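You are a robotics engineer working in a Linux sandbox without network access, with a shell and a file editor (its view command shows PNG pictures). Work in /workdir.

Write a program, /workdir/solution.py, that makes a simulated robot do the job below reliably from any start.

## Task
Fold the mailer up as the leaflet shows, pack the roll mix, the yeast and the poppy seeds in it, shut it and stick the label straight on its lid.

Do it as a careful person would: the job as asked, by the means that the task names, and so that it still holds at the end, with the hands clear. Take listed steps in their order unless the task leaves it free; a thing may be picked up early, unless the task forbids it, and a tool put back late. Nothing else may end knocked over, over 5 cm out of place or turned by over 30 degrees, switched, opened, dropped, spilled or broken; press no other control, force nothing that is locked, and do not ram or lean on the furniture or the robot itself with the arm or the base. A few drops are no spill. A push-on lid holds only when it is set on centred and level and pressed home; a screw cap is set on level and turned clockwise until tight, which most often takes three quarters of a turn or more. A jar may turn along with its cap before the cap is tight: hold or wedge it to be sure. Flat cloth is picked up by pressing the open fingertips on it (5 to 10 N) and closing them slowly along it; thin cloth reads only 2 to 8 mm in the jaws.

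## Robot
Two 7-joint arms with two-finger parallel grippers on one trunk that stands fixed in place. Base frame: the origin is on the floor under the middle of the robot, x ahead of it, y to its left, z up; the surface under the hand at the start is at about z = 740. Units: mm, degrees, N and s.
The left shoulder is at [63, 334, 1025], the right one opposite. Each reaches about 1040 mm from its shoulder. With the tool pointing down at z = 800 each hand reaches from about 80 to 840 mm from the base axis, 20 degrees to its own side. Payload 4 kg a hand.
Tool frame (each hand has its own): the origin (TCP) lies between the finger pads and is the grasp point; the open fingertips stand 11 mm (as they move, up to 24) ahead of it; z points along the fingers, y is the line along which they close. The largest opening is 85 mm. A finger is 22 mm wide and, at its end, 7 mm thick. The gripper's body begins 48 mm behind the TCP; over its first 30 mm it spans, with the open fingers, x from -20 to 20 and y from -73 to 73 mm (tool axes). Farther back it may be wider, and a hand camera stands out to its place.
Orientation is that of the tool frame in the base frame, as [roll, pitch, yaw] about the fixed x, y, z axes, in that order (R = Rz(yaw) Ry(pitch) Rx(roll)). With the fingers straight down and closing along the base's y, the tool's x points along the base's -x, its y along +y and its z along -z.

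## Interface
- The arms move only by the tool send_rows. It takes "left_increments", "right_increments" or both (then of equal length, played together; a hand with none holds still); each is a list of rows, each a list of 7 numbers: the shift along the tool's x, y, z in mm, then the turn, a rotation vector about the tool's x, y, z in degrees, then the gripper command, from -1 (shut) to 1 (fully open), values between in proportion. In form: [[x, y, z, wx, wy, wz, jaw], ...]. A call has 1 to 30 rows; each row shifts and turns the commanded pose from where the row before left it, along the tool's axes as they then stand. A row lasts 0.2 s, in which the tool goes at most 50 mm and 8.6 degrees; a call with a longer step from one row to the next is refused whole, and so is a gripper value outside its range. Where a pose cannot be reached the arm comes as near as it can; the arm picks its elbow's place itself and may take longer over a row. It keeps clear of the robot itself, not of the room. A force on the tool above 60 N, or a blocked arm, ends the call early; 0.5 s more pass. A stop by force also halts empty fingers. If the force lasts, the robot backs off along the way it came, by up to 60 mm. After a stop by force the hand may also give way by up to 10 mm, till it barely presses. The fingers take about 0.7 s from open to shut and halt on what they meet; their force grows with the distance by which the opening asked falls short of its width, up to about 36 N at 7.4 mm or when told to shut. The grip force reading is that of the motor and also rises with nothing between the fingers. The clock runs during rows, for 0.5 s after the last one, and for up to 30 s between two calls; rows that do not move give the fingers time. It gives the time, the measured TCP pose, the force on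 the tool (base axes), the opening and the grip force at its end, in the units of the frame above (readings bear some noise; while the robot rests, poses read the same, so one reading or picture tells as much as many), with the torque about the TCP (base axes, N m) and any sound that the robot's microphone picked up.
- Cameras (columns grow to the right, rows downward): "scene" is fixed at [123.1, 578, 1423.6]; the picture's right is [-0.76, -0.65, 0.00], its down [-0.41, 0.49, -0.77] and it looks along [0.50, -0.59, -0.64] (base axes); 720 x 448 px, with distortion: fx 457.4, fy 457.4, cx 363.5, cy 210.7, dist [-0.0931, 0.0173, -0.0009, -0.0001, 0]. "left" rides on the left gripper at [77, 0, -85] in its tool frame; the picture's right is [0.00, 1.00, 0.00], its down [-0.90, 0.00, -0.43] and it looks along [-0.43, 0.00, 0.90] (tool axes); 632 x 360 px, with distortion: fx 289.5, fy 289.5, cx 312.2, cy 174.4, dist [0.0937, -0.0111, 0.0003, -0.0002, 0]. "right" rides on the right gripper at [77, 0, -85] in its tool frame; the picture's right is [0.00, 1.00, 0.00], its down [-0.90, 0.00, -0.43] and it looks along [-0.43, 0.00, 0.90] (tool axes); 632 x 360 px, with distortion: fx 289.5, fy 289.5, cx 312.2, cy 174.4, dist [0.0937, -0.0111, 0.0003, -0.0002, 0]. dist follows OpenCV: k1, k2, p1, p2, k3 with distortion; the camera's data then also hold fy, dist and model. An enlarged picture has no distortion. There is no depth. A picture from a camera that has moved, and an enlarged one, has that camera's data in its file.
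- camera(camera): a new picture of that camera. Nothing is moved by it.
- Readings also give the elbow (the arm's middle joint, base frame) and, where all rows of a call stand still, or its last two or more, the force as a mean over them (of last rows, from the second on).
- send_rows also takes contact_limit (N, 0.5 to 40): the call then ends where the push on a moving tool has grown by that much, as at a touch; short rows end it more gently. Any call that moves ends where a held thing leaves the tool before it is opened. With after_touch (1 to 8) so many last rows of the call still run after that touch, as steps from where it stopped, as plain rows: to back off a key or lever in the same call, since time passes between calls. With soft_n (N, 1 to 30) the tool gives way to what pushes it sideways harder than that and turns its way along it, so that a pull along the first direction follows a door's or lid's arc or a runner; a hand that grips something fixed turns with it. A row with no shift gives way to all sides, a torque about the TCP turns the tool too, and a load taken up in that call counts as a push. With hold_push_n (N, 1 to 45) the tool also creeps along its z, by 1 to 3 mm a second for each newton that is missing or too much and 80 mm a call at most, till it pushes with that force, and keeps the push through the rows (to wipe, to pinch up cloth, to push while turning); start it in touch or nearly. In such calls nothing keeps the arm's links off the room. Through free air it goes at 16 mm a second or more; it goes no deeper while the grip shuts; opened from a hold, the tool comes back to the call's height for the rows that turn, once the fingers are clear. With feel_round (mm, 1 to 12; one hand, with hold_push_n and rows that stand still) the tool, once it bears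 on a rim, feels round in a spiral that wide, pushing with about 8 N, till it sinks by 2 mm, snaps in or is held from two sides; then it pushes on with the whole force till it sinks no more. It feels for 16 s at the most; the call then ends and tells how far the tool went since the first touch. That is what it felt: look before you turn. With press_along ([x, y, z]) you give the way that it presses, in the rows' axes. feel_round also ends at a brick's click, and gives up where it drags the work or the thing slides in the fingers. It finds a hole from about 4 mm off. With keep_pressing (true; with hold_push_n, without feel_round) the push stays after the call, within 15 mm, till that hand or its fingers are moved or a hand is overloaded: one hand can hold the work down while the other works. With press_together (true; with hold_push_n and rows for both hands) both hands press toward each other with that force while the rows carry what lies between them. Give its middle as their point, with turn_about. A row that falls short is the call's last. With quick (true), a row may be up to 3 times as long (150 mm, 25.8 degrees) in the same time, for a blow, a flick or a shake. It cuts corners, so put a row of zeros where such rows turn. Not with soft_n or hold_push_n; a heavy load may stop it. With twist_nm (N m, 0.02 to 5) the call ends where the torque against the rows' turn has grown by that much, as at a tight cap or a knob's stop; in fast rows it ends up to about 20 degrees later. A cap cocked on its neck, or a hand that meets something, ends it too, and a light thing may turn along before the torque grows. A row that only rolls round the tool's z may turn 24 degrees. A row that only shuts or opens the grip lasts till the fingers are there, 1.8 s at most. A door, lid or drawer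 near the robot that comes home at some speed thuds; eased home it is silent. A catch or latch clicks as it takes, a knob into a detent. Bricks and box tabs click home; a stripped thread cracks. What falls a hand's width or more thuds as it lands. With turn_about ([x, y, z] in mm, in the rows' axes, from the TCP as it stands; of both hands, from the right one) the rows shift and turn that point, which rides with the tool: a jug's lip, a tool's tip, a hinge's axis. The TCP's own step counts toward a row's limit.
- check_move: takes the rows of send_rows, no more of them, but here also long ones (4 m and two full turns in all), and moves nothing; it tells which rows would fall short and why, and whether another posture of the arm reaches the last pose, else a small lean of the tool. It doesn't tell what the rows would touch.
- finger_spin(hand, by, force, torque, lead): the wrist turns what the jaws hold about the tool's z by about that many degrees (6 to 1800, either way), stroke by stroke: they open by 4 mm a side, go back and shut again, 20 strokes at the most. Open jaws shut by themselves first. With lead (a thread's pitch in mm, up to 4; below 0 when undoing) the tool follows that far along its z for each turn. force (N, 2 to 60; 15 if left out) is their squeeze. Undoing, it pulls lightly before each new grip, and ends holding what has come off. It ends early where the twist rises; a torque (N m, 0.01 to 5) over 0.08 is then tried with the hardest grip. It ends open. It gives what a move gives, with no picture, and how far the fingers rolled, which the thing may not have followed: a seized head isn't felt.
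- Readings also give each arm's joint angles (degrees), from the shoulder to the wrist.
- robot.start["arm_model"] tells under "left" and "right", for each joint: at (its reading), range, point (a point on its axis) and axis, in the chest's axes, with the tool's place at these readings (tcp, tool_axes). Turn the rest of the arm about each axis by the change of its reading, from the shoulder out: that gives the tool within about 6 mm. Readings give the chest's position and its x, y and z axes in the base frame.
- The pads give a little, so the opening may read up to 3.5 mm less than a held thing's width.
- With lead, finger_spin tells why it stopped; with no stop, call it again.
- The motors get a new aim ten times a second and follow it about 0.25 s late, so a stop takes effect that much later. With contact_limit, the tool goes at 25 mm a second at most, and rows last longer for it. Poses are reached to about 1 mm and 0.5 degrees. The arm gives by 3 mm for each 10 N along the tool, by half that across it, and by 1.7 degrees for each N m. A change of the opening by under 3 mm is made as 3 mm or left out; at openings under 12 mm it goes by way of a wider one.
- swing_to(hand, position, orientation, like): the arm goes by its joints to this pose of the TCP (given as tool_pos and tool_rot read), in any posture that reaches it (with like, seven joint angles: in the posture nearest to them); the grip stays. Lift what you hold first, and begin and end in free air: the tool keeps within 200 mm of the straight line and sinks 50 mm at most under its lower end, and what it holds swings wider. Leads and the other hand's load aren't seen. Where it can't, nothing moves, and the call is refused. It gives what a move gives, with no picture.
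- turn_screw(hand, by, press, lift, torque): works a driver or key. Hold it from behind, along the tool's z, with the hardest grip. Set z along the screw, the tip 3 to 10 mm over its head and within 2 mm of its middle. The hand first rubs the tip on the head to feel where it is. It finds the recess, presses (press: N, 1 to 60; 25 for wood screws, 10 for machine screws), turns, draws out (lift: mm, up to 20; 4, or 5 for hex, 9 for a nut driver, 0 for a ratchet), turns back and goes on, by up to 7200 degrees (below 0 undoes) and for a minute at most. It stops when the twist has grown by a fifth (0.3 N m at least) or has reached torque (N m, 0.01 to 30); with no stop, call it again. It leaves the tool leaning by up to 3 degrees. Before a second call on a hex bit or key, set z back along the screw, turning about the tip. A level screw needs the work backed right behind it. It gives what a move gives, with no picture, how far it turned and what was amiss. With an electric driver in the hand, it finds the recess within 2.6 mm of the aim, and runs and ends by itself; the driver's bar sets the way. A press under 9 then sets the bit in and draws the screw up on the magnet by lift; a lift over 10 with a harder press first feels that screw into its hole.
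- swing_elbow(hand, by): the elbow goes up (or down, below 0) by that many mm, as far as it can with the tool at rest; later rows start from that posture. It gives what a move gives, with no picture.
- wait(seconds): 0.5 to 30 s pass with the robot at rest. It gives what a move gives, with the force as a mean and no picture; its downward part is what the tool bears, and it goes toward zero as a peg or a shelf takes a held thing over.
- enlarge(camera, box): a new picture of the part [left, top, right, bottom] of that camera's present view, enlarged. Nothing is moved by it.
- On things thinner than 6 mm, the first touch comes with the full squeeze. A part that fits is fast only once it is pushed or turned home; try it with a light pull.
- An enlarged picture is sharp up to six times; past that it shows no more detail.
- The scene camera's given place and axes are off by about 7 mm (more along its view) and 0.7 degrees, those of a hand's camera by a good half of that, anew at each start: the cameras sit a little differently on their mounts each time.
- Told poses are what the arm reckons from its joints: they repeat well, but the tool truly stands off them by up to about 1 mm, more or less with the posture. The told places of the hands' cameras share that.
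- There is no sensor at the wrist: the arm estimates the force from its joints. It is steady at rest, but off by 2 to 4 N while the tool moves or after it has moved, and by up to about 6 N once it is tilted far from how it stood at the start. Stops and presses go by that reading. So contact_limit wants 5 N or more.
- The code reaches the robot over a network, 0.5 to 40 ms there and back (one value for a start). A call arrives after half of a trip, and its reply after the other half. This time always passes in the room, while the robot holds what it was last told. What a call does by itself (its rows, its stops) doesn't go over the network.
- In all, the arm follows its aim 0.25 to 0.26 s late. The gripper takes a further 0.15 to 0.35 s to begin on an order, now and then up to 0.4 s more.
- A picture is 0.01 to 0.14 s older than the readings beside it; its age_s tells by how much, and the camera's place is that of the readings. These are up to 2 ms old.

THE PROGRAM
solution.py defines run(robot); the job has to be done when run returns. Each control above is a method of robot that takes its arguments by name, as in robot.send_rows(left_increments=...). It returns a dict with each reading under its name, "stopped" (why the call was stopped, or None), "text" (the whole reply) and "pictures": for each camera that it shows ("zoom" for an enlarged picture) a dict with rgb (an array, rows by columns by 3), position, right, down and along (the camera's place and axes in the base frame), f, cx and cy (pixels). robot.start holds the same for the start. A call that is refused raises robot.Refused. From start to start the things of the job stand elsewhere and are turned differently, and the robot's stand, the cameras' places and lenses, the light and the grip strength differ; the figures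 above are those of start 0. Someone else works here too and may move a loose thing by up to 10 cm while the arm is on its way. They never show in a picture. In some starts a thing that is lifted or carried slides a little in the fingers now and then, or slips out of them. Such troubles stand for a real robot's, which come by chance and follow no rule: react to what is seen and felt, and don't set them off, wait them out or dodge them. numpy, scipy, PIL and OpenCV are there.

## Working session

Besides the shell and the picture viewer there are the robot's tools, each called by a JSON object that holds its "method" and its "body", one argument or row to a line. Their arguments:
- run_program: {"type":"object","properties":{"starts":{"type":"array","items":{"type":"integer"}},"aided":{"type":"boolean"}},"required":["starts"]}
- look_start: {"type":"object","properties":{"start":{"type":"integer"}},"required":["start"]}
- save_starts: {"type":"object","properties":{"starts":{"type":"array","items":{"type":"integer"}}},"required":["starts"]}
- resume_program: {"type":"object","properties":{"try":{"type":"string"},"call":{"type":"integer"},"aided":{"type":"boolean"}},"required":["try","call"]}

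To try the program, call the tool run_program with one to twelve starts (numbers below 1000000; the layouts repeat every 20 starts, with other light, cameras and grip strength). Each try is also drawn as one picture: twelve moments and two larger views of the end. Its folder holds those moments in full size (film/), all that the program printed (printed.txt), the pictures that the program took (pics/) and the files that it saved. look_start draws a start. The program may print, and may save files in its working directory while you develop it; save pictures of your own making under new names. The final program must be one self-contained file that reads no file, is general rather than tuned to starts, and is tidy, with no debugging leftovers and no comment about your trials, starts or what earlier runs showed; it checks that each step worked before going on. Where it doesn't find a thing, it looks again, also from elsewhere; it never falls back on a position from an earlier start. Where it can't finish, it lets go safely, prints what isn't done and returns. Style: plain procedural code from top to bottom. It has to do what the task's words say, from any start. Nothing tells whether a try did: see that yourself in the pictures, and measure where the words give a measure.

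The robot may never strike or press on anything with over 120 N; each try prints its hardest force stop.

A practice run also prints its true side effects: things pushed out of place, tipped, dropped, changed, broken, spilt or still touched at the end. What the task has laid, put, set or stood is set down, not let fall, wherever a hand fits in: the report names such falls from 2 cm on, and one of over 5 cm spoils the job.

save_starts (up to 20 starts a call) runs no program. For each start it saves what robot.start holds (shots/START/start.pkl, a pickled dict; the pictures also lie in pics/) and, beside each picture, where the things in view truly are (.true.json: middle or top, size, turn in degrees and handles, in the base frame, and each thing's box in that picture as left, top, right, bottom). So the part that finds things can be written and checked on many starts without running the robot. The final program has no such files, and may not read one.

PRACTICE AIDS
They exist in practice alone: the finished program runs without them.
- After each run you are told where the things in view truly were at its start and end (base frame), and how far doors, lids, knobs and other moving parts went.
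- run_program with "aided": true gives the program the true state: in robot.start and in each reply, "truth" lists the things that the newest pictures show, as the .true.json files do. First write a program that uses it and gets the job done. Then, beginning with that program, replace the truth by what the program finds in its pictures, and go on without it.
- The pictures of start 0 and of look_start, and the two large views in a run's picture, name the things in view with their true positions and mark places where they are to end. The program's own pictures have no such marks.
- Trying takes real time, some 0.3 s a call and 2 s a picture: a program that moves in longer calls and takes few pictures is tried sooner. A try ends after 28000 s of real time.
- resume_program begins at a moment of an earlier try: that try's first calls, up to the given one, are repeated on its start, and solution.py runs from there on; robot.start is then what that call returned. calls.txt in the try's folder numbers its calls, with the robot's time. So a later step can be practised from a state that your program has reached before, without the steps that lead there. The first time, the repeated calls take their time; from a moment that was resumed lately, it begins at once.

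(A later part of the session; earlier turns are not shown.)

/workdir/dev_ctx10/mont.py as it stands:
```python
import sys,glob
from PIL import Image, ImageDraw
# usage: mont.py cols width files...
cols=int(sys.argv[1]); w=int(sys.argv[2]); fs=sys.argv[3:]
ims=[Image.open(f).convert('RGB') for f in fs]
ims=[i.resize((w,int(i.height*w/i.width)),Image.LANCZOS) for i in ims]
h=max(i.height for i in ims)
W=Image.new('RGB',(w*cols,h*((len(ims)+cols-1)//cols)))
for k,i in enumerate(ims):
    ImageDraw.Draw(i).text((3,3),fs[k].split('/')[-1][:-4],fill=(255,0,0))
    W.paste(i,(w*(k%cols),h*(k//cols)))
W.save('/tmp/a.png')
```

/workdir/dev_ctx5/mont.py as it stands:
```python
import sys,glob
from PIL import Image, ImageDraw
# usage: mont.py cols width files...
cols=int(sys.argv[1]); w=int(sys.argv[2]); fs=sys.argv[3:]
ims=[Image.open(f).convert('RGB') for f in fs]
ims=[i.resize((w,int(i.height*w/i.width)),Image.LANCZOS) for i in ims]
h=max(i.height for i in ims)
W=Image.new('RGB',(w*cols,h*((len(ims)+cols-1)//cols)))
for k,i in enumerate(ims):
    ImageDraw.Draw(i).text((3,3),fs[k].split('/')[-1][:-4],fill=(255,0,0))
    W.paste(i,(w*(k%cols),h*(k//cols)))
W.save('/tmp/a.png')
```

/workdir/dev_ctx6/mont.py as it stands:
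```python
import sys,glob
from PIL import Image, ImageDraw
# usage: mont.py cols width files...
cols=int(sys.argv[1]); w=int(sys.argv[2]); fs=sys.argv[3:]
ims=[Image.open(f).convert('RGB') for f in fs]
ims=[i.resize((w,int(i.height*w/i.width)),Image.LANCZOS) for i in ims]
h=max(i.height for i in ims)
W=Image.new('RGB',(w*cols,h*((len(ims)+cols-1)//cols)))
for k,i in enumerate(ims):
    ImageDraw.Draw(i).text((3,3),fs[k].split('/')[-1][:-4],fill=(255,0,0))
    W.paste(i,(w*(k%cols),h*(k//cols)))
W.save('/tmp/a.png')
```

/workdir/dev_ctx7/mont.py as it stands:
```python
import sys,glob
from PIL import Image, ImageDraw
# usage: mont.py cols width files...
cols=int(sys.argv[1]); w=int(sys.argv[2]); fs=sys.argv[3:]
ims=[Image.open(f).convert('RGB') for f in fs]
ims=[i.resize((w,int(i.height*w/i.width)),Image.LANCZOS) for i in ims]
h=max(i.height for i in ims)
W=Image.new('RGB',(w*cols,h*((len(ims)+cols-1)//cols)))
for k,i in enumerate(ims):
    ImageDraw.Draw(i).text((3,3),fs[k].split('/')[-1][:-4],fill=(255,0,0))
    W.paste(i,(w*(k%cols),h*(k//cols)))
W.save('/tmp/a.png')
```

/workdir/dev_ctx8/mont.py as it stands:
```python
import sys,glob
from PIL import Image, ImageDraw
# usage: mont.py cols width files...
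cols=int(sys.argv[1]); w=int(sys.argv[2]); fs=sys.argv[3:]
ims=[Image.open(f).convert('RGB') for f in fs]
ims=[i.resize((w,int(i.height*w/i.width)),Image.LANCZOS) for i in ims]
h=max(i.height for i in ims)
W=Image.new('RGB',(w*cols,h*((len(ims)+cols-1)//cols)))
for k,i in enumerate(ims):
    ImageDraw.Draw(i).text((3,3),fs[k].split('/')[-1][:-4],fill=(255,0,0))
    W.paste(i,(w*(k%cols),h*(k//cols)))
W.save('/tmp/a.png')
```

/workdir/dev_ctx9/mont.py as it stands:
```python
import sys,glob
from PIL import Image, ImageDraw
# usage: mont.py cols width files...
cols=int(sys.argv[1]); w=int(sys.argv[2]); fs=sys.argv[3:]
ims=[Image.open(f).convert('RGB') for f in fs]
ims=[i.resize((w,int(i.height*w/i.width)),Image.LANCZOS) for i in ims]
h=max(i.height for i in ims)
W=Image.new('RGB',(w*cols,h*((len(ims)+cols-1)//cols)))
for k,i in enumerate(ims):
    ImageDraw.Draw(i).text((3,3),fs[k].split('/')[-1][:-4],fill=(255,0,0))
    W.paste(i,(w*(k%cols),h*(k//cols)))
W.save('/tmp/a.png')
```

```bash
cd /workdir/runs && for s in "073_start283 429 442" "073_start287 540 552" "074_start285 503 515" "074_start288 561 574" "073_start290 611 636"; do set -- $s; ls $1/pics | grep png | awk -F_ -v a=$2 -v b=$3 '$1+0>=a-3 && $1+0<=b {printf "%s ",$0}'; echo; done; python3 ../dev/mont.py 4 360 $(for s in "073_start283 429 442" "073_start287 540 552" "074_start285 503 515" "074_start288 561 574" "073_start290 611 636"; do set -- $s; ls $1/pics | grep left.png | awk -F_ -v d=$1 -v a=$2 -v b=$3 '$1+0>=a-4 && $1+0<=b {print d"/pics/"$0}' | head -4; done)
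```

```text
426_left.png 429_left.png 433_left.png 439_left.png 442_left.png 
537_left.png 540_left.png 544_left.png 549_left.png 552_left.png 
500_left.png 503_left.png 507_left.png 512_left.png 515_left.png 
558_left.png 561_left.png 566_left.png 571_left.png 574_left.png 
611_left.png 623_right.png 628_left.png 633_left.png 636_left.png 
```

View /tmp/a.png

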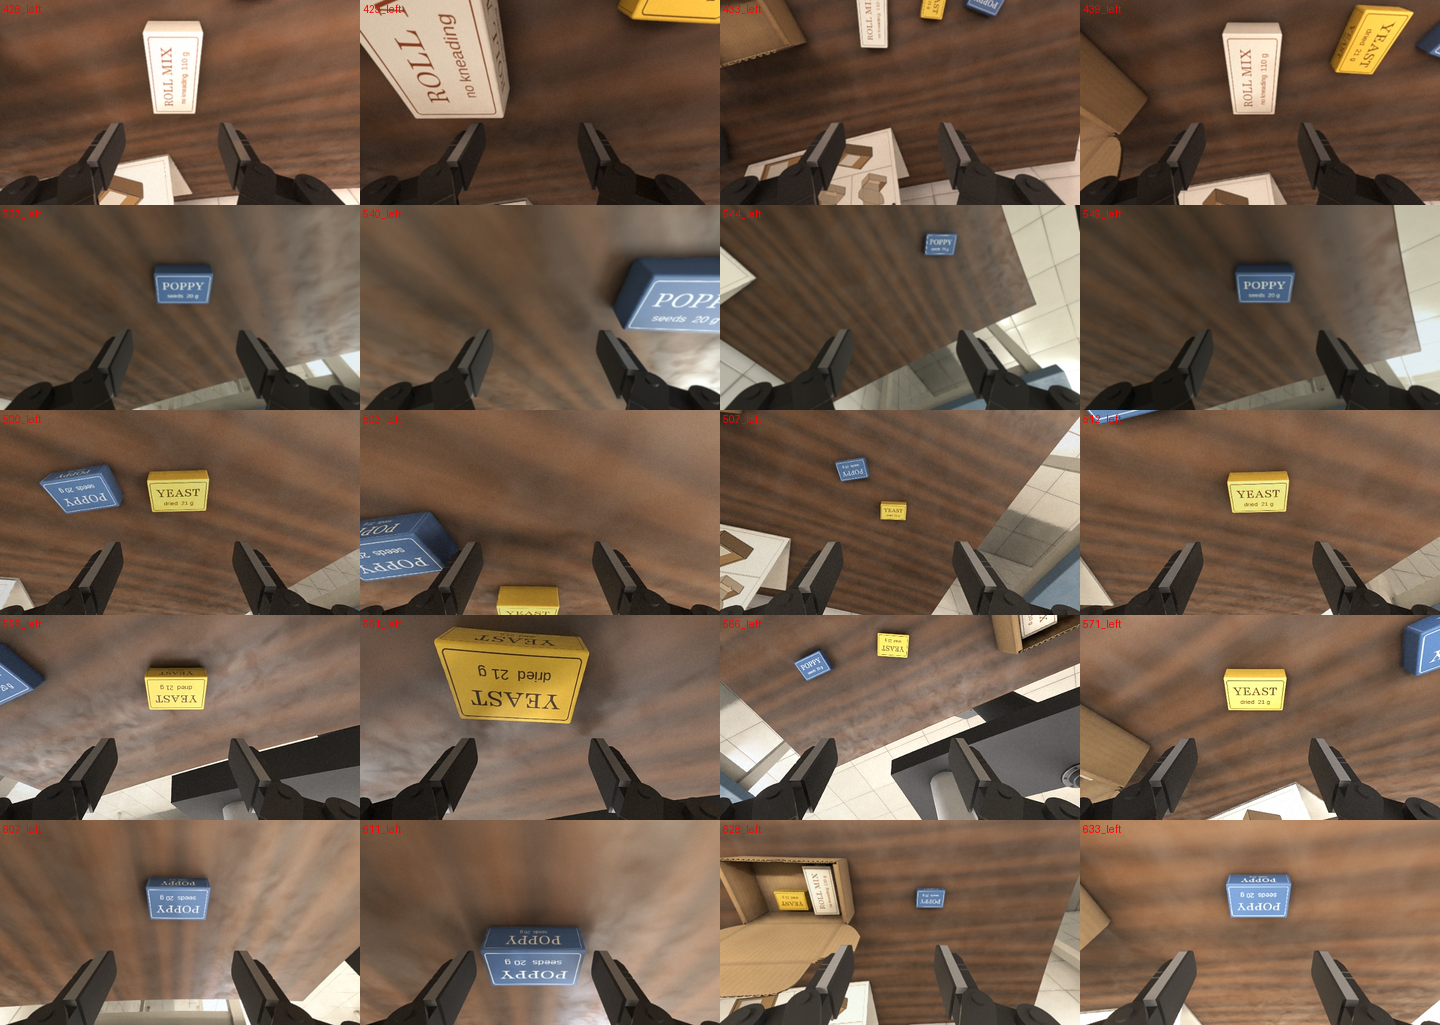

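```bash
cd /workdir && cmp solution.py dev/final_d.py && cmp solution.py runs/074_start280/solution.py && cmp solution.py runs/073_start276/solution.py && echo "same file as in the last 16 tries"; grep -nE "open\(|pickle|truth|DEV|sleep|start [0-9]|trial" solution.py; grep -nE "^(import|from) " solution.py; grep -n "print(" solution.py; grep -n "^ *#" solution.py | grep -v -- '-----'
```

```text
same file as in the last 16 tries
6:import re
8:import numpy as np
9:import cv2
10:from scipy.optimize import least_squares
11:from scipy.spatial.transform import Rotation
568:def footprint(shape, place, margin=0):
746:    bare = (top_view(pictures, 'wood')[0] > 0.45) | footprint(present_shape(), mailer_pose(), 12)
749:    bare = clearance(clearance(~(bare | packs_footprint(25))) < 9) > 9
760:def packs_footprint(margin, *but):
761:    return np.any([footprint(pack_shape(name), place, margin) for name, place in state['packs'].items()
766:    return [name for name, place in state['packs'].items() if (footprint(pack_shape(name), place) & area).any()]
775:    return footprint(FOLD_ROOM, place) | footprint(SIDE_ROOM, left_side_place(place))
818:    goal = min(places, key=lambda place: 20 * (footprint(HAND_ROOM, place) > state['bare']).sum()
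830:                swept |= footprint(present_shape(), before + (place - before) * k, 6)
1100:    room = footprint(SIDE_ROOM, left_side_place(mailer_pose()))
1102:        set_aside(name, room | footprint(present_shape(), mailer_pose(), 20))
1188:    room = clearance(state['bare'] > footprint(shape[shape[..., 2].max(1) > 100], mailer_pose()))
1201:    room = clearance(state['bare'] > (taken | packs_footprint(15, name) | (GRID[0] < max(state['edge'], 250))))
1247:            draw_pack(name, heading, free_place(name, footprint(present_shape(), mailer_pose(), 35)))
1503:    place = find_label([look_down(-1, state['origin'])], LABEL_PLACE[2] - 1, footprint(present_shape(), mailer_pose()))
1681:            print(f'The {HANDS[s]} hand could not be taken clear: {trouble}.')
1692:                print(f'Could not {what}: {trouble}.')
1695:            print('Not done: ' + '; '.join(what for what, *_ in STEPS[index:]) + '.')
1697:    print('The mailer is folded, packed, shut and labelled.')
232:# u points to the mailer's right, v to its back (the lid), z up; the origin is on the table under the base's middle.
364:# Light things look so many pixels larger all round than they are.
728:# The room that the hands need round the mailer: free of fixtures, free of packs, and free for lifting the left side.
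732:# The cameras' first places: ahead, out to the hand's side, their heading and their lean.
843:# The ways of holding the mailer down: the place on the hand's side, the hand's lean outward, its opening and its force.
1132:# Each pack's size, the width that the jaws close on, and where it is laid in the mailer.
1134:# The part of the floor that each may take up and still leave room for the next ones, the wings and the tuck flap.
1479:# Where the fingertips pinch the label, in its own frame, and where it goes, in the mailer's.
1482:# How it droops from a pinch at that corner: its middle's shift, its tilt about u and v, and its turn.
```

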